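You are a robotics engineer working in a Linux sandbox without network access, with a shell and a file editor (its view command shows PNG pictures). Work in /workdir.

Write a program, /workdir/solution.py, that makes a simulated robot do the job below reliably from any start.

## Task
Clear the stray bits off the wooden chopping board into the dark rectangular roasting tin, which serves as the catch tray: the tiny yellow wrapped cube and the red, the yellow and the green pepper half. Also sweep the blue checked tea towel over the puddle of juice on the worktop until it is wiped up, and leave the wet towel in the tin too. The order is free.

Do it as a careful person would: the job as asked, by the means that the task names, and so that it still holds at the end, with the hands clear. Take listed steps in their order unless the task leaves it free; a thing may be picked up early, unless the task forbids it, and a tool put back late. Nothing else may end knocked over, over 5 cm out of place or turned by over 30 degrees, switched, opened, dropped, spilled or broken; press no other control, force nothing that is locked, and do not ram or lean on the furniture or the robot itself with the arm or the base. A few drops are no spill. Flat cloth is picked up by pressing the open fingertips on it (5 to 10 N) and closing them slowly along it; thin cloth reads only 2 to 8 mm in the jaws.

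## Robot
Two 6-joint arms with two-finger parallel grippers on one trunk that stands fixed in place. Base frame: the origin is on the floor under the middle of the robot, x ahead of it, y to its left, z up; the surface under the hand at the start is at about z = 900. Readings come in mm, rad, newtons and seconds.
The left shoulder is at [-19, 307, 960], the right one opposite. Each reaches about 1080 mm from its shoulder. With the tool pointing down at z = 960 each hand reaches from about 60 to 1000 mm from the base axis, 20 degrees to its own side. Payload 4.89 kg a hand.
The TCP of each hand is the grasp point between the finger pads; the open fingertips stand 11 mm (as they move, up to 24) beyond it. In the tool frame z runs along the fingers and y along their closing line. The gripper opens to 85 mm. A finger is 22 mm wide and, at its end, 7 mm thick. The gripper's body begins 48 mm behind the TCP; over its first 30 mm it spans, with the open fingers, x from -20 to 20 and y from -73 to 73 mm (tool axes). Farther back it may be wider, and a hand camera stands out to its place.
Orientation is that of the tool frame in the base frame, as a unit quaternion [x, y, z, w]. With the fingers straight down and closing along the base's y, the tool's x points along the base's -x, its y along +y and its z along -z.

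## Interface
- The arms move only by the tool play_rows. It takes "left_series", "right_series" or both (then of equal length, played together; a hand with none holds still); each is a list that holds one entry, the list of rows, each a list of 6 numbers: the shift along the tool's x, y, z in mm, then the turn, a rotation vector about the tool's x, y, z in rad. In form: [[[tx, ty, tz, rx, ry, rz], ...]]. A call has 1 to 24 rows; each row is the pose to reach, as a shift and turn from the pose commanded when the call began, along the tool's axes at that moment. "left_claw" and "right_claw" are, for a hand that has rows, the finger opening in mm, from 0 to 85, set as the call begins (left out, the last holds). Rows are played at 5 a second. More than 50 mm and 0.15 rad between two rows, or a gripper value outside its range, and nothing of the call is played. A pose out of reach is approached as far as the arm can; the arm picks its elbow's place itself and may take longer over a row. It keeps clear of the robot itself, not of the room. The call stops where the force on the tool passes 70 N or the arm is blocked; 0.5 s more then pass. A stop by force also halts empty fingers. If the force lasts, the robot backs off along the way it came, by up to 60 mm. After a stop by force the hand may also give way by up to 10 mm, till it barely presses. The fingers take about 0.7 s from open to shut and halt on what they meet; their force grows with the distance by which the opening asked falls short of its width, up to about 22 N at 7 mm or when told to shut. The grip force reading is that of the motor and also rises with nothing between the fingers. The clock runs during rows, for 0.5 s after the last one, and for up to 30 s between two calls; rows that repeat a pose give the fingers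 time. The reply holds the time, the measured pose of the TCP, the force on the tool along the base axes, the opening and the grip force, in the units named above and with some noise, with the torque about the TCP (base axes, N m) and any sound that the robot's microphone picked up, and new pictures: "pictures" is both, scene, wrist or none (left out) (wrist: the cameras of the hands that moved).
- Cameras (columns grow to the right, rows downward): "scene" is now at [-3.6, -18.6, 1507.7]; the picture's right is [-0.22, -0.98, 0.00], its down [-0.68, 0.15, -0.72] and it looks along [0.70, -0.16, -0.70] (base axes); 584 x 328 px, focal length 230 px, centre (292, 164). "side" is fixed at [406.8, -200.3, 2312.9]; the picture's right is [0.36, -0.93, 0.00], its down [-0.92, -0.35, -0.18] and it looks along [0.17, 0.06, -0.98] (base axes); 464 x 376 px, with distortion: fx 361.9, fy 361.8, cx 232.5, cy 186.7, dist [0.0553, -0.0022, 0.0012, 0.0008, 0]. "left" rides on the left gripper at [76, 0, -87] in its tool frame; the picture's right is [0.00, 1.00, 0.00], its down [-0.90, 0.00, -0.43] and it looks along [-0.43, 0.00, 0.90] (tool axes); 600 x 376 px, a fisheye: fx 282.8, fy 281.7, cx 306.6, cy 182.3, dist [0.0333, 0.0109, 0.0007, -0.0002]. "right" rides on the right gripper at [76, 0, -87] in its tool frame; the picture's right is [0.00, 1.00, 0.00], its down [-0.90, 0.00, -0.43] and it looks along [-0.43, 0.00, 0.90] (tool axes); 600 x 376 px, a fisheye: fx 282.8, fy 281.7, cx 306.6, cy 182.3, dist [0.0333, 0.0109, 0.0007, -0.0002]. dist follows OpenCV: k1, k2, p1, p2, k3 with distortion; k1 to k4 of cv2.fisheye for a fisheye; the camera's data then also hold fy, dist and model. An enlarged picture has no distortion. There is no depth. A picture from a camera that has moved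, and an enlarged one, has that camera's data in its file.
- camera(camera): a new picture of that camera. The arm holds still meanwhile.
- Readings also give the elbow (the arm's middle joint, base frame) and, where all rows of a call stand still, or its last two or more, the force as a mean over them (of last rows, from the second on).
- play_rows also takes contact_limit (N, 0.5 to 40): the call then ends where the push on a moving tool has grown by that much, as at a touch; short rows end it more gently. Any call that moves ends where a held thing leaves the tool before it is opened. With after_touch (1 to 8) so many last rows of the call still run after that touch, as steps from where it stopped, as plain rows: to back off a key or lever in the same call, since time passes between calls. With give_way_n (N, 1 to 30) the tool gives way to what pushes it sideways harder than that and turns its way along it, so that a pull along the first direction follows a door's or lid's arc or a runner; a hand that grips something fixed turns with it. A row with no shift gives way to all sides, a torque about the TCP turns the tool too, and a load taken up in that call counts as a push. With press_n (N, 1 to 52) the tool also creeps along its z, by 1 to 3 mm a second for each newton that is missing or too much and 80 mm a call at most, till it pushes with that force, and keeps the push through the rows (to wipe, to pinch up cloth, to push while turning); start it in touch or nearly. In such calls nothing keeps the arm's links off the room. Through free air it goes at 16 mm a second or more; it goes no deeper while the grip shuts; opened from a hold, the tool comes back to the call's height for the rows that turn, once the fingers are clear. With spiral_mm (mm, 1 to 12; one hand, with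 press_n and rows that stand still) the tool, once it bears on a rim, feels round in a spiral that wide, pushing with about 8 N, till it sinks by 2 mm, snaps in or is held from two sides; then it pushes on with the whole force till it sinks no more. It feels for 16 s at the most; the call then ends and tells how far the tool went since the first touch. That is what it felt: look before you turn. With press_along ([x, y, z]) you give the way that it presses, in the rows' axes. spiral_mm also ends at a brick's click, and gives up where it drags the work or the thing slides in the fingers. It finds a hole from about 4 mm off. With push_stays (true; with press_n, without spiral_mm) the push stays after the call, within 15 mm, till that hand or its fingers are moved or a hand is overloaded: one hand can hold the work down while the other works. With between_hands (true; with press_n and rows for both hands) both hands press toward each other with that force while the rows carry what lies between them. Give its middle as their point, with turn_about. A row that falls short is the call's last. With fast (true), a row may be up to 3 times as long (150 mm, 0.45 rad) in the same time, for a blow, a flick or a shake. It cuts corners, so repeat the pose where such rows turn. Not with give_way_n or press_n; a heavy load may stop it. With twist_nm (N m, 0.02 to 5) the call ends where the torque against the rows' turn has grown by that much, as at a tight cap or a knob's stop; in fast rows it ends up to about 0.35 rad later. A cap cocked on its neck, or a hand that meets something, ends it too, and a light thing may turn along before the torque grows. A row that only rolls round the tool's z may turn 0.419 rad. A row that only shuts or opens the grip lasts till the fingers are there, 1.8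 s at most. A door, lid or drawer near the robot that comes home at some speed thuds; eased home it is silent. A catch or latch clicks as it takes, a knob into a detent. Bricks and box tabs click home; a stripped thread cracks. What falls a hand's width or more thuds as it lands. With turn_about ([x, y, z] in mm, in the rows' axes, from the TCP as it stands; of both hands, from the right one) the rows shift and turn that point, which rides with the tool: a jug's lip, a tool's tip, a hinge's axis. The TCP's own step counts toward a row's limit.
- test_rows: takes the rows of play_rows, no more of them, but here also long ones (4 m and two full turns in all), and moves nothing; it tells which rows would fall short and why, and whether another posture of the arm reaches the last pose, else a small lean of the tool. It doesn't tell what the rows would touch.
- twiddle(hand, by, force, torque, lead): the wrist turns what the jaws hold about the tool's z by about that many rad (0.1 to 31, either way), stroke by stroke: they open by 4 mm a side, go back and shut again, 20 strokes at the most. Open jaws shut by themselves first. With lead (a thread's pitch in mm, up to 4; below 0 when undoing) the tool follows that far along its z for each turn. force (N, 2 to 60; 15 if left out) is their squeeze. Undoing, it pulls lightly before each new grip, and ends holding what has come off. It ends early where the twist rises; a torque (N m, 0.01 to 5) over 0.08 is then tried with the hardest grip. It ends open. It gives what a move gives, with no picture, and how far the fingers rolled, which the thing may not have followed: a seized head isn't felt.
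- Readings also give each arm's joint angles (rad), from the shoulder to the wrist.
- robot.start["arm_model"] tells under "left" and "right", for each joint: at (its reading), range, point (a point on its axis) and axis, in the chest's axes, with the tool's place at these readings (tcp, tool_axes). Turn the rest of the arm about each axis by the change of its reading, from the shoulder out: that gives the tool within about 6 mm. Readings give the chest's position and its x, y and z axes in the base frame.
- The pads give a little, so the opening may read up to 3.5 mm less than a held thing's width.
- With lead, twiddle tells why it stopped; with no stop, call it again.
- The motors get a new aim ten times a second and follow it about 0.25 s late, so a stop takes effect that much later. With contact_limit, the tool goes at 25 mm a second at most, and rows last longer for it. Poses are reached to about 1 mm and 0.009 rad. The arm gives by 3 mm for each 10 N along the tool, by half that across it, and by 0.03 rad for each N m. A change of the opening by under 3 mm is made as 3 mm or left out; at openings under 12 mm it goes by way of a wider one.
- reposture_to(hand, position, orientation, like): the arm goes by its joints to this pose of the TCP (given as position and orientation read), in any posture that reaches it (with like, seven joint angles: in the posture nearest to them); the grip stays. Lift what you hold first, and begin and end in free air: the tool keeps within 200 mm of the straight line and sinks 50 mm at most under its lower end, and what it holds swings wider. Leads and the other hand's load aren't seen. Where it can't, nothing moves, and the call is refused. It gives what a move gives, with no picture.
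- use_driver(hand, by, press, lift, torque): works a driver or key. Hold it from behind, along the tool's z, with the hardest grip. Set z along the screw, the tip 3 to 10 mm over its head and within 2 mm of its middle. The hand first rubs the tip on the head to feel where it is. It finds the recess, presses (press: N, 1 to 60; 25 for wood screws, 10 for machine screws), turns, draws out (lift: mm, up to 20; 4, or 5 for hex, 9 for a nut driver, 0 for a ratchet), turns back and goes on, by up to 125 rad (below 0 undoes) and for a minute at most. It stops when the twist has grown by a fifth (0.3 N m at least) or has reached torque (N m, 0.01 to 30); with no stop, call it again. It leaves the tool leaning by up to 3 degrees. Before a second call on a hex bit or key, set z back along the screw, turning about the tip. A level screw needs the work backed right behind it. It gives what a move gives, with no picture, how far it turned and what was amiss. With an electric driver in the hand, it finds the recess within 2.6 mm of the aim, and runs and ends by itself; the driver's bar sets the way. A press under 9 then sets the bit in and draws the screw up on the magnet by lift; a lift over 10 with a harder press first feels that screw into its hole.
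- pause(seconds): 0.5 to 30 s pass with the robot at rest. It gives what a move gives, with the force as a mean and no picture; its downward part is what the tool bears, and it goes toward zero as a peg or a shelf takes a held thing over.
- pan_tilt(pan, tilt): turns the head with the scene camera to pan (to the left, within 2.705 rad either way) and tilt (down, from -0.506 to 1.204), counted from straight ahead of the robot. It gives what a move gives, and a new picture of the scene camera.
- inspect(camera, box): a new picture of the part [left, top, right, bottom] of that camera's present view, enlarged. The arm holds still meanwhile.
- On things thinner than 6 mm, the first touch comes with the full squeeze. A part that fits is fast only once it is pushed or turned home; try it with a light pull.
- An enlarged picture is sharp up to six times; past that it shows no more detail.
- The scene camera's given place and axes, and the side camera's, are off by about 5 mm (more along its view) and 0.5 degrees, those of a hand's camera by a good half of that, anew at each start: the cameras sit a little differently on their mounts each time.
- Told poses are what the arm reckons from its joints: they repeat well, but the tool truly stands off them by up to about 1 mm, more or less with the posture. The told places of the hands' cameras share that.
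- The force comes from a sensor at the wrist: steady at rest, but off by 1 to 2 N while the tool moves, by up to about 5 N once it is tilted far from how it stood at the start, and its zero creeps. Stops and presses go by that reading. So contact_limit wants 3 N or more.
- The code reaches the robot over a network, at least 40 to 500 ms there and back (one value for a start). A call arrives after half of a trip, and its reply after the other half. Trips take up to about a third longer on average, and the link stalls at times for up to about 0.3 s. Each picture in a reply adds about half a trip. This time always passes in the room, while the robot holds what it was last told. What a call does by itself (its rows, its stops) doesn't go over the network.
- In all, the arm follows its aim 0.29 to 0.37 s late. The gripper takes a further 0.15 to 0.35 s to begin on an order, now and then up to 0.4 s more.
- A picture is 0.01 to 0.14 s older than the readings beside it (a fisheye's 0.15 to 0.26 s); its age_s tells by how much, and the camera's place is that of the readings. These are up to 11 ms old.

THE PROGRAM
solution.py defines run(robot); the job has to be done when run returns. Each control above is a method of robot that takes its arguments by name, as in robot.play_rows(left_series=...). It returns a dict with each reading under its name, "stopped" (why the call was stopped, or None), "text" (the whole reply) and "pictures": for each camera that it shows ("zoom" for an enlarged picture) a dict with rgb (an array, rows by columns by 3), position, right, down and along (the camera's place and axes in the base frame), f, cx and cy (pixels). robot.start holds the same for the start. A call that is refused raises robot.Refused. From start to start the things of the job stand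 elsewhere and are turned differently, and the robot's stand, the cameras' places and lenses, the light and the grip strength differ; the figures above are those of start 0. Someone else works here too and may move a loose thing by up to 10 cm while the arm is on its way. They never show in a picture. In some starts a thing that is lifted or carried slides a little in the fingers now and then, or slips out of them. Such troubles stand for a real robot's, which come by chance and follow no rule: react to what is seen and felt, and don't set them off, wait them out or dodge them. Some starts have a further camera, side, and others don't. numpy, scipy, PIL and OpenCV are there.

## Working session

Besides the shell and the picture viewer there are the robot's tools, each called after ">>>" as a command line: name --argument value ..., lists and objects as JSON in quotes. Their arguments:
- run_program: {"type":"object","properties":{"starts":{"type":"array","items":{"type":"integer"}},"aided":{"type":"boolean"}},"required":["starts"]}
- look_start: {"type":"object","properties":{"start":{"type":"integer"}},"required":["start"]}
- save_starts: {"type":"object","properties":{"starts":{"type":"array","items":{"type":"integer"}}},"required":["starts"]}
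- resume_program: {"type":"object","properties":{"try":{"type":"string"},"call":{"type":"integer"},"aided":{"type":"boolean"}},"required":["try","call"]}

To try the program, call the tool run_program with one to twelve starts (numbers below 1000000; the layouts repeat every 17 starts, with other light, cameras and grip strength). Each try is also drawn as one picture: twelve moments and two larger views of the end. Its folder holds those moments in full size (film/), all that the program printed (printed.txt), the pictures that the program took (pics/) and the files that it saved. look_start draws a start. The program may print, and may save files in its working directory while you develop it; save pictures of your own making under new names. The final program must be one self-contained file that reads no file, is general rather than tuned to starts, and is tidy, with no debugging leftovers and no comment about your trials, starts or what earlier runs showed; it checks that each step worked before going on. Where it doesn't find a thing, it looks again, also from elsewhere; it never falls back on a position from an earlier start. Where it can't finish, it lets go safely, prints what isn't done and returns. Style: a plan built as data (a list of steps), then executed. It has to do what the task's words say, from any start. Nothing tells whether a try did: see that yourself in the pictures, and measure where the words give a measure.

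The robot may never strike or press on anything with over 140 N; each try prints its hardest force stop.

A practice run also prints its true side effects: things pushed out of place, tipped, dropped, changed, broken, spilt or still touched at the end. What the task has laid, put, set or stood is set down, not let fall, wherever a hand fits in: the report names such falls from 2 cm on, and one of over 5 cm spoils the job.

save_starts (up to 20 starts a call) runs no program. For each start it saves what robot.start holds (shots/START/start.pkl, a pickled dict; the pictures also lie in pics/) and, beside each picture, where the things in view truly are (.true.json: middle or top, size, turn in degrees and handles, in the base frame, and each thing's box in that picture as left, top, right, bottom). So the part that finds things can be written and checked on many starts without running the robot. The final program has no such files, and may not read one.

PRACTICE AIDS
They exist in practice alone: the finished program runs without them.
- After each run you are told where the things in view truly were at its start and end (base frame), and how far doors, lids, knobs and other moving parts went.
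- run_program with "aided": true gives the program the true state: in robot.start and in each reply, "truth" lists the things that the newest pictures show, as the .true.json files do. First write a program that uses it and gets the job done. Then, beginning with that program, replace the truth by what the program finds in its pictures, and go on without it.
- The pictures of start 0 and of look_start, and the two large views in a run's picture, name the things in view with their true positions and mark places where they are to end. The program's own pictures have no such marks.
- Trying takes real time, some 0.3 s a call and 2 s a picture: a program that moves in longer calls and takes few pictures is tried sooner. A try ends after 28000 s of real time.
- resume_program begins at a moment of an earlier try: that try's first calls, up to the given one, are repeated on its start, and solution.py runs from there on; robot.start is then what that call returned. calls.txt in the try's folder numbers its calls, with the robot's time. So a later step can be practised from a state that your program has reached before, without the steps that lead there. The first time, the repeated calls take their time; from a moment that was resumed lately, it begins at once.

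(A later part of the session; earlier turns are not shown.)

```bash
cd /workdir && sed -n 420,830p solution.py
```

```text
    own = view.grow(bit.mask, 6) | ~view.valid
    on_board = board.depth(view.xy)
    plain = np.abs(view.blur(view.tint, 1)) < 0.25
    sharp = np.abs(view.light - view.blur(view.light, 2)) > 0.07
    sharp = view.solid(sharp & ~own & (on_board > 4), 9, 3)
    wood = plain & ~sharp & (on_board > 0)
    stone = plain & (view.speckle() > 0.035) & (on_board < 0)
    free = view.morph(wood | stone | own, cv2.MORPH_CLOSE, 3)
    return view.room(free), view.room(wood | own)


def plan_grasp(bit, board, tin, failures, keep_yaw=None):
    """The way to close the fingers on a bit that is narrow, square to its sides, roomy and untried.

    For a bit that lies under the tin's overhanging rim, the hand leans in from outside.
    """
    kind, view = KINDS[bit.name], bit.view
    room, bare_room = room_round(bit, board)
    local = bit.outline - bit.centre
    avoid = [grasp.yaw for grasp in failures if distance(grasp.centre, bit.centre) < 15]
    under_rim = tin.depth(bit.outline).max() > -22 and board.depth(bit.centre) < 25
    outward = tin.outward(bit.centre)

    def sides(yaw, shift, half):
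        across, closing = local @ unit(yaw), local @ unit(yaw + math.pi / 2)
        strip = closing[np.abs(across - np.clip(shift, across.min() + 1, across.max() - 1)) <= half]
        return np.array([strip.min(), strip.max()])

    grasps = []
    for yaw in np.radians(np.arange(-90, 90, 3)):
        if under_rim and abs(unit(yaw) @ outward) < 0.85:
            continue
        for shift in (0.0,) if bit.name == CUBE else (-8.0, -4.0, 0.0, 4.0, 8.0):
            low, high = sides(yaw, shift, FINGER_WIDTH / 2)
            width = high - low
            opening = min(MAX_OPENING, width + 22)
            centre = bit.centre + shift * unit(yaw) + (low + high) / 2 * unit(yaw + math.pi / 2)
            slant = (sides(yaw, shift + 7, 3) - sides(yaw, shift - 7, 3)) / 14
            tipping = width - min(np.ptp(sides(yaw + turn, shift, FINGER_WIDTH / 2)) for turn in (-0.2, 0, 0.2))
            hand = Rectangle(centre, yaw, (FINGER_WIDTH, opening))
            fingers = view.shown_at(hand.ends((3, 10)), bit.support + kind.outline_height)
            on_ledge = board.depth(bit.centre) <= 0 and board.depth(hand.ends((0, 9))).max() > -3
            tip_height = BOARD_HEIGHT + 2 if on_ledge else kind.tip_height
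            cost = (0.3 * width + 2.5 * max(0, width - 70) + 6 * max(0, width - 77) + 0.6 * abs(shift)
                    + 22 * abs(slant[1] - slant[0]) + 10 * abs(slant.sum()) + 2.5 * tipping
                    + 1.5 * np.clip(10 - view.sample(room, fingers).min(), 0, 25)
                    + 0.5 * np.clip(10 - view.sample(bare_room, fingers).min(), 0, 20)
                    + (1 if under_rim else 3) * np.clip(tin.depth(hand.ends((30,))).max() + 10, 0, 40)
                    + 6 * max(0, tip_height + 8 - kind.outline_height) * on_ledge
                    + sum(30 for other in avoid if abs(half_turn(yaw - other)) < 0.3))
            if keep_yaw is not None:
                cost += min(8, 15 * abs(half_turn(yaw - keep_yaw)))
            aim = yaw if keep_yaw is None else keep_yaw + half_turn(yaw - keep_yaw)
            lean = -math.copysign(UNDER_RIM_LEAN, unit(aim) @ outward) if under_rim else 0.0
            z = bit.support + tip_height + tip_reach(width) * math.cos(lean) + FINGER_WIDTH / 2 * abs(math.sin(lean))
            grasps.append(Grasp(centre, aim, lean, width, opening, z, cost))
    return min(grasps, key=lambda grasp: grasp.cost)


def remounted(picture, correction):
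    """The picture with its camera shifted and turned along and about its own axes."""
    axes = np.array([picture[axis] for axis in CAMERA_AXES])
    turned = Rotation.from_rotvec(correction[3:6]).as_matrix().T @ axes
    return {**picture, "position": picture["position"] + correction[:3] @ axes, **dict(zip(CAMERA_AXES, turned))}


def calibrate(pictures, centre, worktop):
    """The camera's mounting error and the worktop's height that make views of the stone agree."""
    patch, slack = 18, 24
    views = [TopView(picture, centre, 150, worktop) for picture in pictures]
    fine = [view.light - view.blur(view.light, 6) for view in views]
    matches = []
    for k in range(1, len(views)):
        usable = ~views[0].grow(~(views[0].valid & views[k].valid), patch + 8)
        for row in range(patch + slack, 300 - patch - slack, 20):
            for column in range(patch + slack, 300 - patch - slack, 20):
                if not usable[row, column]:
                    continue
                wanted, searched = (image[row - half:row + half + 1, column - half:column + half + 1]
                                    for image, half in ((fine[0], patch), (fine[k], patch + slack)))
                score = cv2.matchTemplate(searched, wanted, cv2.TM_CCOEFF_NORMED)
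                j, i = np.unravel_index(score.argmax(), score.shape)
                if score[j, i] > 0.7 and 0 < min(i, j) and max(i, j) < 2 * slack:
                    lines = score[j, i - 1:i + 2], score[j - 1:j + 2, i]
                    peak = np.array([i, j]) + [(a - c) / (2 * (a - 2 * b + c)) for a, b, c in lines]
                    place = views[0].xy[row, column]
                    matches.append((k, *place, *(place + peak - slack)))
    if len(matches) < 60 or len({match[0] for match in matches}) < 2:
        return None
    matches = np.array(matches)

    def landing(k, places, guess):
        told, true = pictures[k], remounted(pictures[k], guess)
        rays = np.c_[places, np.full(len(places), worktop)] - told["position"]
        rays = rays @ np.array([told[a] for a in CAMERA_AXES]).T @ np.array([true[a] for a in CAMERA_AXES])
        return true["position"][:2] + rays[:, :2] * (worktop + guess[6] - true["position"][2]) / rays[:, 2:]

    def misfit(guess):
        pairs = [(k, matches[matches[:, 0] == k]) for k in range(1, len(views))]
        return np.concatenate([(landing(0, pair[:, 1:3], guess) - landing(k, pair[:, 3:5], guess)).ravel()
                               for k, pair in pairs])

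    spread = np.array([3, 3, 3, 0.005, 0.005, 0.005, 4])
    result = optimize.least_squares(lambda guess: np.r_[misfit(guess), 2 * guess / spread], np.zeros(7),
                                    x_scale=spread, loss="soft_l1")
    if np.median(np.abs(misfit(result.x))) > 1.0:
        return None
    return result.x[:6], worktop + result.x[6]


# ------------------------------------------------------------------------------ the arm

GRIP_FORCE = 4.5                        # newtons; enough to carry a bit, far too little to crush it
FINGER_STEP = 3.1                       # the gripper makes no smaller change of its opening
PIVOT, SHOULDER_Z = np.array([60.0, -420.0]), 960.0     # the right arm swings about this place
ARM_LENGTH, HAND_LENGTH = 800.0, 242.0
WRIST_AHEAD, WRIST_ASIDE = 100.0, 134.0                 # from the forearm's end, and from the arm's plane
HOUSING_LENGTH, HOUSING_RADIUS = 200.0, 50.0            # the shoulder's housing juts out to the arm's left
MOST_TILT = 0.55


def within_reach(places, z):
    """Places drawn toward the pivot until the hand can point down on them from a height."""
    radius = math.hypot(math.sqrt(ARM_LENGTH ** 2 - (z + HAND_LENGTH - SHOULDER_Z) ** 2) + WRIST_AHEAD, WRIST_ASIDE)
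    offsets = np.asarray(places, float) - PIVOT
    return PIVOT + offsets / np.maximum(1, np.linalg.norm(offsets, axis=-1, keepdims=True) / radius)


def housing_limit(tin):
    """The way the shoulder's housing points when the arm has swung as far to the right as the tin allows."""
    for angle in np.arange(math.pi / 2, 0, -0.01):
        cap = PIVOT + HOUSING_LENGTH * unit(angle) + np.outer([-1, 0, 1], HOUSING_RADIUS * unit(angle + math.pi / 2))
        if tin.depth(cap).max() > -8:
            return unit(angle)
    return unit(0)


def overswing(places, tin):
    """How far the wrist over these places would be beyond where the shoulder still clears the tin."""
    return WRIST_ASIDE - (np.asarray(places)[..., :2] - PIVOT) @ housing_limit(tin)


def sparing(tin, point, rotation, lever=HAND_LENGTH):
    """An attitude tilted, about a point this far from the wrist, just so that the shoulder clears the tin."""
    if tin is None:
        return rotation
    x, y = housing_limit(tin)
    needed = min(MOST_TILT, math.asin(np.clip(overswing(point, tin) / lever, -1, 1)))
    present = math.asin(rotation.apply([0, 0, -1]) @ [x, y, 0])
    return Rotation.from_rotvec(max(0, needed - present) * np.array([-y, x, 0])) * rotation


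class Arm:
    """One hand with its camera; poses are those of the TCP in the base frame."""

    def __init__(self, robot, side):
        self.robot, self.side, self.reading = robot, side, robot.start
        self.asked_opening = self.opening
        self.correction = np.zeros(6)
        self.lens = robot.start["pictures"][side]
        self.mount = {axis: self.rotation.inv().apply(self.lens[axis]) for axis in CAMERA_AXES}
        self.camera_offset = self.rotation.inv().apply(self.lens["position"] - self.position)

    @property
    def position(self):
        return np.array(self.reading[f"{self.side}_position"], float)

    @property
    def rotation(self):
        return Rotation.from_quat(self.reading[f"{self.side}_orientation"])

    @property
    def opening(self):
        return self.reading[f"{self.side}_opening"]

    @property
    def squeeze(self):
        return self.reading[f"{self.side}_grasp_force"]

    @property
    def yaw(self):
        x, y, _ = self.rotation.apply([0, 1, 0])
        return math.atan2(-x, y)

    def play(self, poses, opening=None, **options):
        """Play poses as rows; tells whether they all ran, with the arm keeping up."""
        if opening is not None:
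            self.asked_opening = options[f"{self.side}_claw"] = float(np.clip(opening, 0, MAX_OPENING))
        for first in range(0, len(poses), 24):
            back, start = self.rotation.inv(), self.position
            rows = [np.r_[back.apply(position - start), (back * rotation).as_rotvec()].tolist()
                    for position, rotation in poses[first:first + 24]]
            if math.hypot(*rows[0][:3]) > 49 or math.hypot(*rows[0][3:]) > 0.148:
                return False
            self.reading = self.robot.play_rows(**{f"{self.side}_series": [rows]}, **options)
            if self.reading["stopped"]:
                return False
        return True

    def move(self, position, rotation=None, step=40.0, opening=None, settle=0, **options):
        """Go in a straight line, easing in and out."""
        start, begin = self.position, self.rotation
        shift = np.asarray(position, float) - start
        turn = np.zeros(3) if rotation is None else (begin.inv() * rotation).as_rotvec()
        count = max(1, math.ceil(max(np.linalg.norm(shift) / step, np.linalg.norm(turn) / 0.13)))
        speeds = np.r_[0.35, 0.7, np.ones(count - 1), 0.7, 0.35] if count > 1 else np.ones(2)
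        shares = np.r_[np.cumsum(speeds) / speeds.sum(), np.ones(settle)]
        poses = [(start + shift * share, begin * Rotation.from_rotvec(turn * share)) for share in shares]
        return self.play(poses, opening, **options)

    def rise(self, z, step=30.0):
        """Draw back along the fingers to a height, if the hand is below it."""
        axis, missing = self.rotation.apply([0, 0, 1]), z - self.position[2]
        return missing < 5 or self.move(self.position + axis * missing / axis[2], step=step)

    def feel_down(self, place, z, rotation, slow=14):
        """Go down to a place, slowly at the end; tells whether the height was reached without a touch."""
        start = self.position
        shift = np.array([*place[:2], min(z, start[2] - 1)]) - start
        drop = -shift[2]
        quick = max(0, drop - slow)
        depths = np.r_[np.linspace(0, quick, math.ceil(quick / 20) + 1)[1:],
                       np.linspace(quick, drop, math.ceil((drop - quick) / 2) + 1)[1:]]
        return self.play([(start + shift * depth / drop, rotation) for depth in depths], contact_limit=4)

    def set_fingers(self, opening, rows=1, **options):
        return self.play([(self.position, self.rotation)] * rows, opening, **options)

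    def close_gently(self, width):
        """Close step by step on a thing of about this width; tells whether the fingers came to press on it."""
        while self.squeeze < GRIP_FORCE and self.asked_opening > max(width - 16, 6):
            self.set_fingers(self.asked_opening - FINGER_STEP * (2 if self.asked_opening > width + 5 else 1))
        return self.squeeze >= GRIP_FORCE

    def rub(self, place, rotation, force):
        """Slide to a place on a level surface, pressing on it."""
        return self.move([*place, self.position[2]], rotation, step=16, press_n=force)

    def seen_by_hand(self, picture):
        return remounted({**picture, "hand": (self.position, self.rotation, self.opening)}, self.correction)

    def wide_picture(self):
        return self.seen_by_hand(self.robot.camera(camera=self.side)["pictures"][self.side])

    def close_picture(self, centre, radius):
        """An enlarged picture of a level disc."""
        camera = {**self.lens, **{axis: self.rotation.apply(way) for axis, way in self.mount.items()},
                  "position": self.position + self.rotation.apply(self.camera_offset)}
        rim = np.asarray(centre, float) + [[*radius * unit(k * math.pi / 6), 0] for k in range(12)]
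        rows, columns = self.lens["rgb"].shape[:2]
        u, v = project(camera, rim)
        left, top = int(np.clip(u.min(), 0, columns - 41)), int(np.clip(v.min(), 0, rows - 41))
        box = [left, top, int(np.clip(u.max(), left + 40, columns - 1)), int(np.clip(v.max(), top + 40, rows - 1))]
        return self.seen_by_hand(self.robot.inspect(camera=self.side, box=box)["pictures"]["zoom"])


# ------------------------------------------------------------------------------ the job

TOWEL = "towel"
CARRY_HEIGHT = 120.0                    # of the TCP over the worktop; takes a bit over the tin's rim
HOVER_HEIGHT = 145.0
FOLDED_TOWEL_LIFT, LOOSE_TOWEL_LIFT = 320.0, 460.0
FOLDED_TOWEL_AREA = 58000.0
CLOTH_OPENING = (1.5, 24.0)
PINCH_FORCE, WIPE_FORCE = 7.0, 6.0
TRACE_OF_JUICE = 40.0                   # square millimetres
OPEN_ABOVE = 640.0                      # farther ahead than this, wall cupboards hang over the worktop
REST = (400, -460, 1320)
LOOKOUTS = (                            # TCP and lean for pictures of the right hand's workspace
    (REST, 0.0),
    ((540, -460, 1280), 0.3),
    ((420, -150, 1300), 0.1),
    ((540, -720, 1280), 0.0),
    ((560, -200, 1260), 0.3),
    ((620, -660, 1220), 0.2),
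)


class Unfinished(Exception):
    """A step could not be brought to its end."""


class Job:
    def __init__(self, robot):
        self.robot = robot
        self.arm = Arm(robot, "right")
        self.worktop = WORKTOP_Z
        self.tin = self.board = self.puddle = None
        self.head_shift = np.zeros(2)       # from the head camera's measure of the tin to the hand camera's
        self.last_seen = {}                 # place of each bit and of the towel
        self.stowed = {}                    # place of each bit in the tin, along the tin's own axes
        self.look_alikes = {}               # for each bit, points of its colour that belong to other things
        self.holding = None
        self.towel_lift = FOLDED_TOWEL_LIFT
        self.worktop_dry = self.towel_stowed = False

    # ---- moving and looking

    def travel(self, position, rotation, opening=None):
        """Take the hand somewhere, above the things on the worktop, and let it come to rest."""
        self.arm.rise(self.worktop + CARRY_HEIGHT)
        self.arm.move(position, rotation, opening=opening, settle=1)
        if math.dist(self.arm.position, position) > 3:
            self.arm.move(position, rotation, settle=1)
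        return math.dist(self.arm.position, position) < 6

    def let_go(self):
        """Open the fingers where they are and draw the hand back."""
        self.arm.set_fingers(60 if self.holding == TOWEL else self.arm.opening + 16, rows=3)
        self.last_seen[self.holding], self.holding = self.arm.position[:2], None
        self.arm.rise(self.worktop + CARRY_HEIGHT, step=20)

    def lose_hold(self, how):
        print(f"The {self.holding} {how}.")
        self.let_go()

    def free_the_hand(self):
        """Lower whatever is held until it rests on something, and leave it there."""
        if self.holding:
            self.arm.feel_down(self.arm.position, self.worktop + 22, self.arm.rotation, slow=60)
            self.let_go()

    def look_over(self, place, radius, height=330.0, lean=0.0, yaw=0.0):
        """A picture of a place from above; for a far place the hand stays back and leans."""
        centre = np.array([*place[:2], self.worktop + 20])
        if lean >= 0:
            lean = max(lean, min(0.35, (math.hypot(*place[:2]) - 860) / 400))
        rotation = sparing(self.tin, centre, attitude(yaw, lean), height + HAND_LENGTH)
        self.travel(centre - rotation.apply([0, 0, height]), rotation, None if self.holding else MAX_OPENING)
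        return self.arm.close_picture(centre, radius)

    def lookout_pictures(self):
        for position, lean in LOOKOUTS:
            self.travel(position, sparing(self.tin, position, attitude(0, lean)), MAX_OPENING)
            yield self.arm.wide_picture(), (position[0] + 60, position[1])

    def note_tin(self, tin):
        """Take a new measure of the tin, and tell how far it has moved."""
        turn = half_turn(tin.angle - self.tin.angle)
        moved = distance(tin.centre, self.tin.centre) + abs(turn) * TIN_SIZE[1] / 2
        self.tin = Rectangle(tin.centre, self.tin.angle + turn, TIN_SIZE)
        return moved

    def look_at_tin(self):
        """Measure the tin in a picture from right above it, and give that picture."""
        for lean in (0.0, 0.0, 0.25, -0.2):
            picture = self.look_over(self.tin.centre, 250, lean=lean)
            tin = find_tin(picture, self.tin.centre, 330, self.worktop)
            if tin and self.note_tin(tin) < 40:
                return picture
        raise Unfinished("the tin could not be measured")

    def tin_by_head(self):
        picture = self.robot.camera(camera="scene")["pictures"]["scene"]
        tin = find_tin(picture, self.tin.centre, 330, self.worktop)
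        return tin and Rectangle(tin.centre + self.head_shift, tin.angle, TIN_SIZE)

    def tin_has_moved(self):
        """With the hand busy, let the head camera follow the tin."""
        tin = self.tin_by_head()
        if tin and (distance(tin.centre, self.tin.centre) > 16 or abs(half_turn(tin.angle - self.tin.angle)) > 0.15):
            self.note_tin(tin)
            return True
        return False

    def in_tin(self, place):
        return self.tin.depth(place) > 15

    def support_at(self, place):
        if self.tin.depth(place) > 0:
            return self.worktop + TIN_FLOOR
        return self.worktop + (BOARD_HEIGHT if self.board.depth(place) > 0 else 0)

    def is_look_alike(self, bit):
        points = self.look_alikes.get(bit.name, [])
        return (len(points) > 0 and np.linalg.norm(points - bit.centre, axis=1).min() < 28
                and not self.in_tin(bit.centre) and self.board.depth(bit.centre) < 5)

    def bits_in(self, picture, place, radius):
        """Of each kind, the likeliest bit in a picture: of full size, and near where it was last seen."""
        def strayed(bit):
            return distance(bit.centre, self.last_seen.get(bit.name, self.board.centre))

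        view = TopView(picture, place, radius, self.worktop + BOARD_HEIGHT)
        bits = [bit for bit in find_bits(view, self.support_at)
                if (bit.full_size or strayed(bit) < 100) and not self.is_look_alike(bit)]
        return {bit.name: bit for bit in sorted(bits, key=lambda bit: (bit.full_size, -strayed(bit)))}

    # ---- preparation

    def park_left_hand(self):
        left = Arm(self.robot, "left")
        aside = [380, max(300, left.position[1]), 1290]
        if not any(left.move(aside) and math.dist(left.position, aside) < 30 for _ in range(2)):
            raise Unfinished("the left hand is blocked")

    def survey(self):
        unsearched = []
        for picture, near in self.lookout_pictures():
            self.tin = self.tin or find_tin(picture, near, 520, self.worktop)
            self.board = self.board or find_board(picture, near, 520, self.worktop)
            unsearched.append((picture, near))
            while self.tin and self.board and unsearched and not self.puddle:
                self.puddle = find_puddle(*unsearched.pop(0), 520, self.worktop, [self.tin, self.board])
            towel = find_towel(picture, near, 520, self.worktop + 10)
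            if towel:
                self.last_seen[TOWEL] = towel.centre
            if self.puddle and TOWEL in self.last_seen:
                return
        if not (self.tin and self.board):
            raise Unfinished("the tin or the board is nowhere to be seen")
```

```bash
cd /workdir && sed -n 830,1220p solution.py
```

```text
            raise Unfinished("the tin or the board is nowhere to be seen")

    def calibrate_camera(self):
        """Look at the stone round the puddle from several sides, which also outlines the puddle."""
        if self.puddle is None:
            raise Unfinished("no open stretch of worktop is known")
        centre = self.puddle.centre
        pictures = [self.look_over(centre, 150, height, lean, yaw)
                    for height, lean, yaw in ((230, 0, 0), (200, 0, -1.1), (200, -0.35, 0), (260, 0.2, 1.1))]
        result = calibrate(pictures, centre, self.worktop)
        if result is None:
            raise Unfinished("the views of the worktop do not agree")
        self.arm.correction, self.worktop = result
        picture = remounted(pictures[0], self.arm.correction)
        self.puddle = find_puddle(picture, centre, 150, self.worktop, [self.tin, self.board]) or self.puddle

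    def measure_tin(self):
        """Measure the tin with the hand camera, and turn the head to keep watch on it."""
        self.look_at_tin()
        x, y = self.tin.centre
        eye = self.robot.start["pictures"]["scene"]["position"]
        self.robot.pan_tilt(pan=math.atan2(y, x), tilt=min(1.2, math.atan2(eye[2] - self.worktop, math.hypot(x, y))))
        tin = self.tin_by_head()
        if tin and distance(tin.centre, self.tin.centre) < 45:
            self.head_shift = self.tin.centre - tin.centre

    def look_at_board(self, lean=0.0):
        """Outline the board; gives its top view and the bits that lie on it."""
        picture = self.look_over(self.board.centre, 260, lean=lean)
        self.board = find_board(picture, self.board.centre, 330, self.worktop) or self.board
        view = TopView(picture, self.board.centre, 300, self.worktop + BOARD_HEIGHT)
        bits = find_bits(view, self.support_at)
        return view, [bit for bit in bits if bit.full_size and self.board.depth(bit.centre) > 0]

    def measure_board(self):
        """Note where the bits lie, and what else has their colours."""
        for lean in (0.0, 0.25):
            view, bits = self.look_at_board(lean)
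            masks = colour_masks(view)
            masks["wrapper"] |= masks["yellow"]
            for bit in bits:
                others = masks[KINDS[bit.name].colour] & (self.board.depth(view.xy) < 0) & ~view.grow(bit.mask, 5)
                self.last_seen[bit.name], self.look_alikes[bit.name] = bit.centre, view.xy[others]
            if all(name in self.last_seen for name in KINDS):
                return

    # ---- the bits

    def clear(self, name):
        failures = []
        self.stowed.pop(name, None)
        for _ in range(7):
            bit = self.locate_bit(name)
            if self.in_tin(bit.centre):
                self.stowed[name] = self.tin.to_local(bit.centre)
                return
            grip_height = self.pick(bit, failures)
            if grip_height and self.set_down(grip_height) and name in self.count_bits_in_tin():
                return
        raise Unfinished(f"the {name} could not be moved")

    def locate_bit(self, name):
        """Look for a bit where it was last seen, then on the board and in the tin, then all round."""
        last = self.last_seen.get(name, self.board.centre)
        views = [(last, 0.0), (self.board.centre, 0.0), (self.tin.centre, 0.0), (last, -0.5), (last, 0.3)]
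        views += [(last + 200 * unit(k * math.pi / 2), 0.2) for k in range(4)]
        for place, lean in views:
            bit = self.bits_in(self.look_over(place, 230, lean=lean), place, 240).get(name)
            if bit:
                self.last_seen[name] = bit.centre
                return bit
        raise Unfinished(f"the {name} is nowhere to be seen")

    def aim(self, bit, failures):
        """Hover over a bit and correct the grasp from there; gives bit and grasp once they agree."""
        grasp = plan_grasp(bit, self.board, self.tin, failures)
        for _ in range(4):
            if not self.travel(grasp.approach(self.worktop + HOVER_HEIGHT), grasp.rotation, grasp.opening):
                break
            picture = self.arm.close_picture([*bit.centre, bit.support + 15], 105)
            bit = self.bits_in(picture, bit.centre, 125).get(bit.name)
            if bit is None:
                break
            self.last_seen[bit.name] = bit.centre
            before, grasp = grasp, plan_grasp(bit, self.board, self.tin, failures, grasp.yaw)
            turn = (before.rotation.inv() * grasp.rotation).magnitude()
            if distance(grasp.centre, before.centre) < 12 and turn < 0.35:
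                return bit, grasp
        return None, grasp

    def pick(self, bit, failures):
        """Grip and lift a bit; gives the height of the TCP over the bit's underside, or None."""
        arm = self.arm
        bit, grasp = self.aim(bit, failures)
        failures.append(grasp)
        if bit is None:
            return None
        arm.move(grasp.approach(arm.position[2] - 15), grasp.rotation, opening=grasp.opening)
        if not arm.feel_down(grasp.approach(grasp.z), grasp.z, grasp.rotation):
            if arm.position[2] > grasp.z + 3 + 2 * len(failures):
                print(f"The fingers met something on the way down to the {bit.name}.")
                return None
            arm.move(grasp.approach(arm.position[2] + 3))
        self.holding = bit.name
        if not arm.close_gently(grasp.width) or arm.opening < grasp.width - 14:
            self.lose_hold("was not caught by the fingers")
            return None
        grip_height = arm.position[2] - bit.support
        if grasp.lean:
            arm.move(arm.position + [*28 * self.tin.outward(bit.centre), 32], step=8)
        return grip_height if self.carry_bit(arm.position[:2], grasp.rotation, 18) else None

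    def holds_bit(self):
        """Tighten a grip that has slackened, and open the hand if the bit has left it."""
        if self.arm.squeeze < 2.5 and (self.arm.squeeze < 0.8 or not self.arm.close_gently(self.arm.opening + 6)):
            self.lose_hold("slipped out of the fingers")
        return self.holding is not None

    def carry_bit(self, place, rotation, step):
        """Take the held bit over a place; tells whether it is still held."""
        for _ in range(3):
            arrived = self.arm.move([*place, self.worktop + CARRY_HEIGHT], rotation, step)
            if not self.holds_bit():
                return False
            if arrived:
                return True
        raise Unfinished("the hand is blocked")

    def free_place_in_tin(self):
        """A place on the tin's floor, clear of the bits that lie there and if possible of the middle."""
        taken = [place for name, place in self.stowed.items() if name != self.holding]
        places = [(along, across) for along in (-86, -43, 0, 43, 86) for across in (-44, 0, 44)]
        return self.tin.to_base(max(places, key=lambda place: 0.1 * abs(place[0]) + 0.05 * abs(place[1])
                                    + min([85] + [distance(place, other) for other in taken])))

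    def set_down(self, grip_height):
        """Lower the held bit into the tin until it rests there; tells whether it got that far."""
        arm, floor = self.arm, self.worktop + TIN_FLOOR + grip_height
        tin_in_doubt = True
        for _ in range(5):
            place, rotation = self.free_place_in_tin(), attitude(half_turn(self.tin.angle - math.pi / 2))
            if not self.carry_bit(place, rotation, 28):
                return False
            if tin_in_doubt and self.tin_has_moved():
                continue
            arm.feel_down(place, floor - 6, rotation, slow=26)
            if arm.position[2] < floor + 30 or not tin_in_doubt:
                self.let_go()
                return True
            if not self.holds_bit():
                return False
            print(f"The {self.holding} was stopped above the tin's floor.")
            self.look_at_tin()
            tin_in_doubt = False
        raise Unfinished("the tin could not be reached")

    def count_bits_in_tin(self):
        """Look into the tin, and note which bits lie there."""
        bits = self.bits_in(self.look_at_tin(), self.tin.centre, 240)
        inside = {name: bit.centre for name, bit in bits.items() if self.in_tin(bit.centre)}
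        self.last_seen.update(inside)
        self.stowed.update({name: self.tin.to_local(place) for name, place in inside.items()})
        return inside

    def check_board(self):
        for bit in self.look_at_board()[1]:
            self.last_seen[bit.name] = bit.centre
            self.clear(bit.name)

    def check_tin(self):
        inside = self.count_bits_in_tin()
        for name in KINDS:
            if name not in inside:
                self.clear(name)

    # ---- the towel

    def locate_towel(self):
        """Look for the towel where it was last seen, else all round, until it lies in the middle of the view."""
        for _ in range(5):
            last = self.last_seen.get(TOWEL)
            towel = None if last is None else find_towel(self.look_over(last, 270), last, 380, self.worktop + 10)
            if towel and distance(towel.centre, last) < 30:
                return towel
            sightings = (find_towel(picture, near, 520, self.worktop + 10) for picture, near in self.lookout_pictures())
            towel = towel or next(filter(None, sightings), None)
            if towel is None:
                break
            self.last_seen[TOWEL] = towel.centre
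        raise Unfinished("the towel is nowhere to be seen")

    def choose_pinch(self, towel, tried):
        """A place in reach near the towel's middle, away from its hem, the tin's wall and the bits; and a yaw."""
        points = towel.points
        cost = (np.linalg.norm(points - towel.centre, axis=1)
                + 8 * np.linalg.norm(points - within_reach(points, self.worktop + HOVER_HEIGHT), axis=1)
                + 2 * np.maximum(0, overswing(points, self.tin))
                + 4 * np.maximum(0, 45 - towel.view.room(towel.mask)[towel.mask])
                + 6 * np.maximum(0, 80 - np.abs(self.tin.depth(points))))
        for other, gap in [(self.tin.to_base(p), 85) for p in self.stowed.values()] + [(p, 25) for p in tried]:
            cost += 5 * np.maximum(0, gap - np.linalg.norm(points - other, axis=1))
        place = points[cost.argmin()]
        if self.tin.depth(place) < -120:
            return place, towel.angle
        to_end, to_side = np.array(TIN_SIZE) / 2 - np.abs(self.tin.to_local(place))
        return place, half_turn(self.tin.angle + (0 if to_end < to_side else math.pi / 2))

    def towel_still_lies(self, towel, place):
        """Whether, seen from the hovering hand, the hem is about as far from a place as it was."""
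        view = TopView(self.arm.wide_picture(), place, 240, towel.view.z, 2.0)
        to_hem = view.sample(view.room(cloth_mask(view) | view.grow(~view.valid, 8)), place[None])[0]
        return to_hem > 0.8 * towel.view.sample(towel.view.room(towel.mask), place[None])[0] - 10

    def pinch_towel(self):
        arm, tried, towel = self.arm, [], None
        self.towel_stowed = False
        for _ in range(7):
            before, towel = towel, self.locate_towel()
            seen_twice = before is not None and distance(before.centre, towel.centre) < 20
            place, yaw = self.choose_pinch(towel, tried)
            self.travel([*place, self.worktop + HOVER_HEIGHT], attitude(yaw), MAX_OPENING)
            if not (seen_twice or self.towel_still_lies(towel, place)):
                continue
            tried.append(place)
            arm.feel_down(place, self.worktop + 8, attitude(yaw))
            self.holding = TOWEL
            for share in np.linspace(0, 1, 20 if self.in_tin(place) else 7):
                arm.set_fingers(np.interp(share, [0, 0.5, 1], [MAX_OPENING, 48, 0]), rows=4, press_n=PINCH_FORCE)
                if arm.squeeze > 12 and arm.opening > CLOTH_OPENING[1]:
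                    break
            if CLOTH_OPENING[0] < arm.opening < CLOTH_OPENING[1]:
                folded = towel.view.area(towel.mask) > FOLDED_TOWEL_AREA and distance(place, towel.centre) < 30
                self.towel_lift = FOLDED_TOWEL_LIFT if folded else LOOSE_TOWEL_LIFT
                return
            self.lose_hold("was not caught by the fingers")
        raise Unfinished("the towel could not be picked up")

    def holds_towel(self):
        """Open the hand if the towel has left it."""
        if self.holding and self.arm.reading["stopped"]:
            self.arm.set_fingers(0, rows=3)
        if self.holding and self.arm.opening < CLOTH_OPENING[0]:
            self.lose_hold("slipped out of the fingers")
        return self.holding is not None

    def carry_towel(self, place, yaw):
        """Lift the towel clear and take it over a place; tells whether it is still held."""
        arm, z = self.arm, self.worktop + self.towel_lift
        x, y, height = arm.position
        legs = [((min(x, OPEN_ABOVE), y), arm.yaw)] if height < z - 20 else []
        for goal, heading in legs + [(place, yaw)]:
            position = [*within_reach(goal, z), z]
            for _ in range(3):
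                arrived = arm.move(position, sparing(self.tin, position, attitude(heading)), step=22, settle=2)
                if not self.holds_towel():
                    return False
                if arrived:
                    break
        return True

    def way_is_clear(self, start, end):
        """Whether the hand can slide along the worktop without meeting the tin or the board."""
        points = np.linspace(start[:2], end[:2], 30)
        return self.tin.depth(points).max() < -TIN_HANDLE - 40 and self.board.depth(points).max() < -40

    def sweep_puddle(self):
        """Press the held towel to and fro over the puddle, lane by lane; tells whether it is still held."""
        arm = self.arm
        self.tin_has_moved()
        (near, right), (far, left) = self.puddle.points.min(axis=0), self.puddle.points.max(axis=0)
        lanes = np.linspace(right + 14, left - 14, max(2, math.ceil((left - right - 28) / 32) + 1))
        strokes = [(np.array([far + 35, y]), np.array([near - 15, y])) for y in lanes]
        ends = [end for stroke in strokes if self.way_is_clear(*stroke) for end in stroke]
        if not ends:
            raise Unfinished("there is no room to wipe")
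        if arm.position[2] > self.worktop + 60 or not self.way_is_clear(arm.position, ends[0]):
            if not self.carry_towel(ends[0], 0.0):
                return False
            arm.move([*ends[0], self.worktop + 130], step=18)
            arm.feel_down(ends[0], self.worktop + 22, arm.rotation, slow=30)
        upright = attitude(arm.yaw)
        for end in ends + [ends[0]]:
            arm.rub(end, sparing(self.tin, end, upright), WIPE_FORCE)
            if not self.holds_towel():
                return False
        return True

    def puddle_is_gone(self):
        """Look at the puddle's place: from near by, or with the towel in hand from where the hand is."""
        centre = [*self.puddle.centre, self.worktop]
        picture = self.arm.close_picture(centre, 130) if self.holding else self.look_over(centre, 130, 230)
        wet = juice_left(picture, self.puddle)
        self.worktop_dry = wet is not None and wet < TRACE_OF_JUICE
        return self.worktop_dry

    def wipe(self):
        if self.puddle is None:
            self.survey()
        if self.puddle is None:
            raise Unfinished("the puddle is nowhere to be seen")
        for _ in range(5):
            if not self.holds_towel():
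                self.pinch_towel()
            if self.sweep_puddle():
                self.carry_towel(self.tin.centre, 0.0)
                if self.puddle_is_gone():
                    return
        raise Unfinished("juice is left on the worktop")

    def towel_is_in_tin(self):
        picture = self.look_over(self.tin.centre, 270)
        self.note_tin(find_tin(picture, self.tin.centre, 330, self.worktop) or self.tin)
        towel = find_towel(picture, self.tin.centre, 300, self.worktop + TIN_HEIGHT)
        self.towel_stowed = towel is not None and towel.view.area(self.tin.depth(towel.points) < -4) < 300
        return self.towel_stowed

    def stow_towel(self):
        arm = self.arm
        for _ in range(7):
            if not self.holds_towel():
                if self.towel_is_in_tin():
                    return
                self.pinch_towel()
            yaw = half_turn(self.tin.angle - 0.6) + 0.6
            if not self.carry_towel(self.tin.centre, yaw) or self.tin_has_moved():
                continue
            arm.move([*self.tin.centre, self.worktop + 130], attitude(yaw), step=18)
            if self.holds_towel():
                arm.feel_down(self.tin.centre, self.worktop + 35, attitude(yaw), slow=24)
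                self.let_go()
                arm.rise(self.worktop + 220)
        raise Unfinished("the towel does not lie all in the tin")

    # ---- the end

    def check_worktop(self):
        if self.puddle is None:
            raise Unfinished("the puddle was not found")
        if not self.puddle_is_gone():
            self.wipe()
            self.stow_towel()

    def withdraw(self):
        if not self.travel(REST, attitude(), MAX_OPENING):
            raise Unfinished("the hand is blocked")

    def left_to_do(self):
        """The parts of the job that no picture has shown done."""
        seen = {f"the {name} in the tin": name in self.stowed for name in KINDS}
        seen.update({"the puddle wiped up": self.worktop_dry, "the towel in the tin": self.towel_stowed})
        return [part for part, done in seen.items() if not done]


@dataclass
class Step:
    title: str
    action: Callable
    essential: bool = False             # without it no later step can be done


def make_plan(job):
    return [
        Step("move the left hand aside", job.park_left_hand, essential=True),
        Step("find the things", job.survey, essential=True),
        Step("calibrate the hand camera", job.calibrate_camera),
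        Step("measure the tin", job.measure_tin, essential=True),
        Step("find the bits on the board", job.measure_board),
        *[Step(f"put the {name} in the tin", partial(job.clear, name)) for name in KINDS],
        Step("see that the board is clear", job.check_board),
        Step("see that all the bits lie in the tin", job.check_tin),
        Step("wipe up the puddle", job.wipe),
        Step("lay the towel in the tin", job.stow_towel),
        Step("see that the worktop is dry", job.check_worktop),
        Step("withdraw the hand", job.withdraw),
    ]


def run(robot):
    job = Job(robot)
    for step in make_plan(job):
        try:
            step.action()
        except Exception as trouble:
            print(f"Could not {step.title}: {trouble}")
            with suppress(robot.Refused):
                job.free_the_hand()
            if step.essential:
                break
    undone = job.left_to_do()
    print("Not done: " + "; ".join(undone) if undone else "The job is done.")
```

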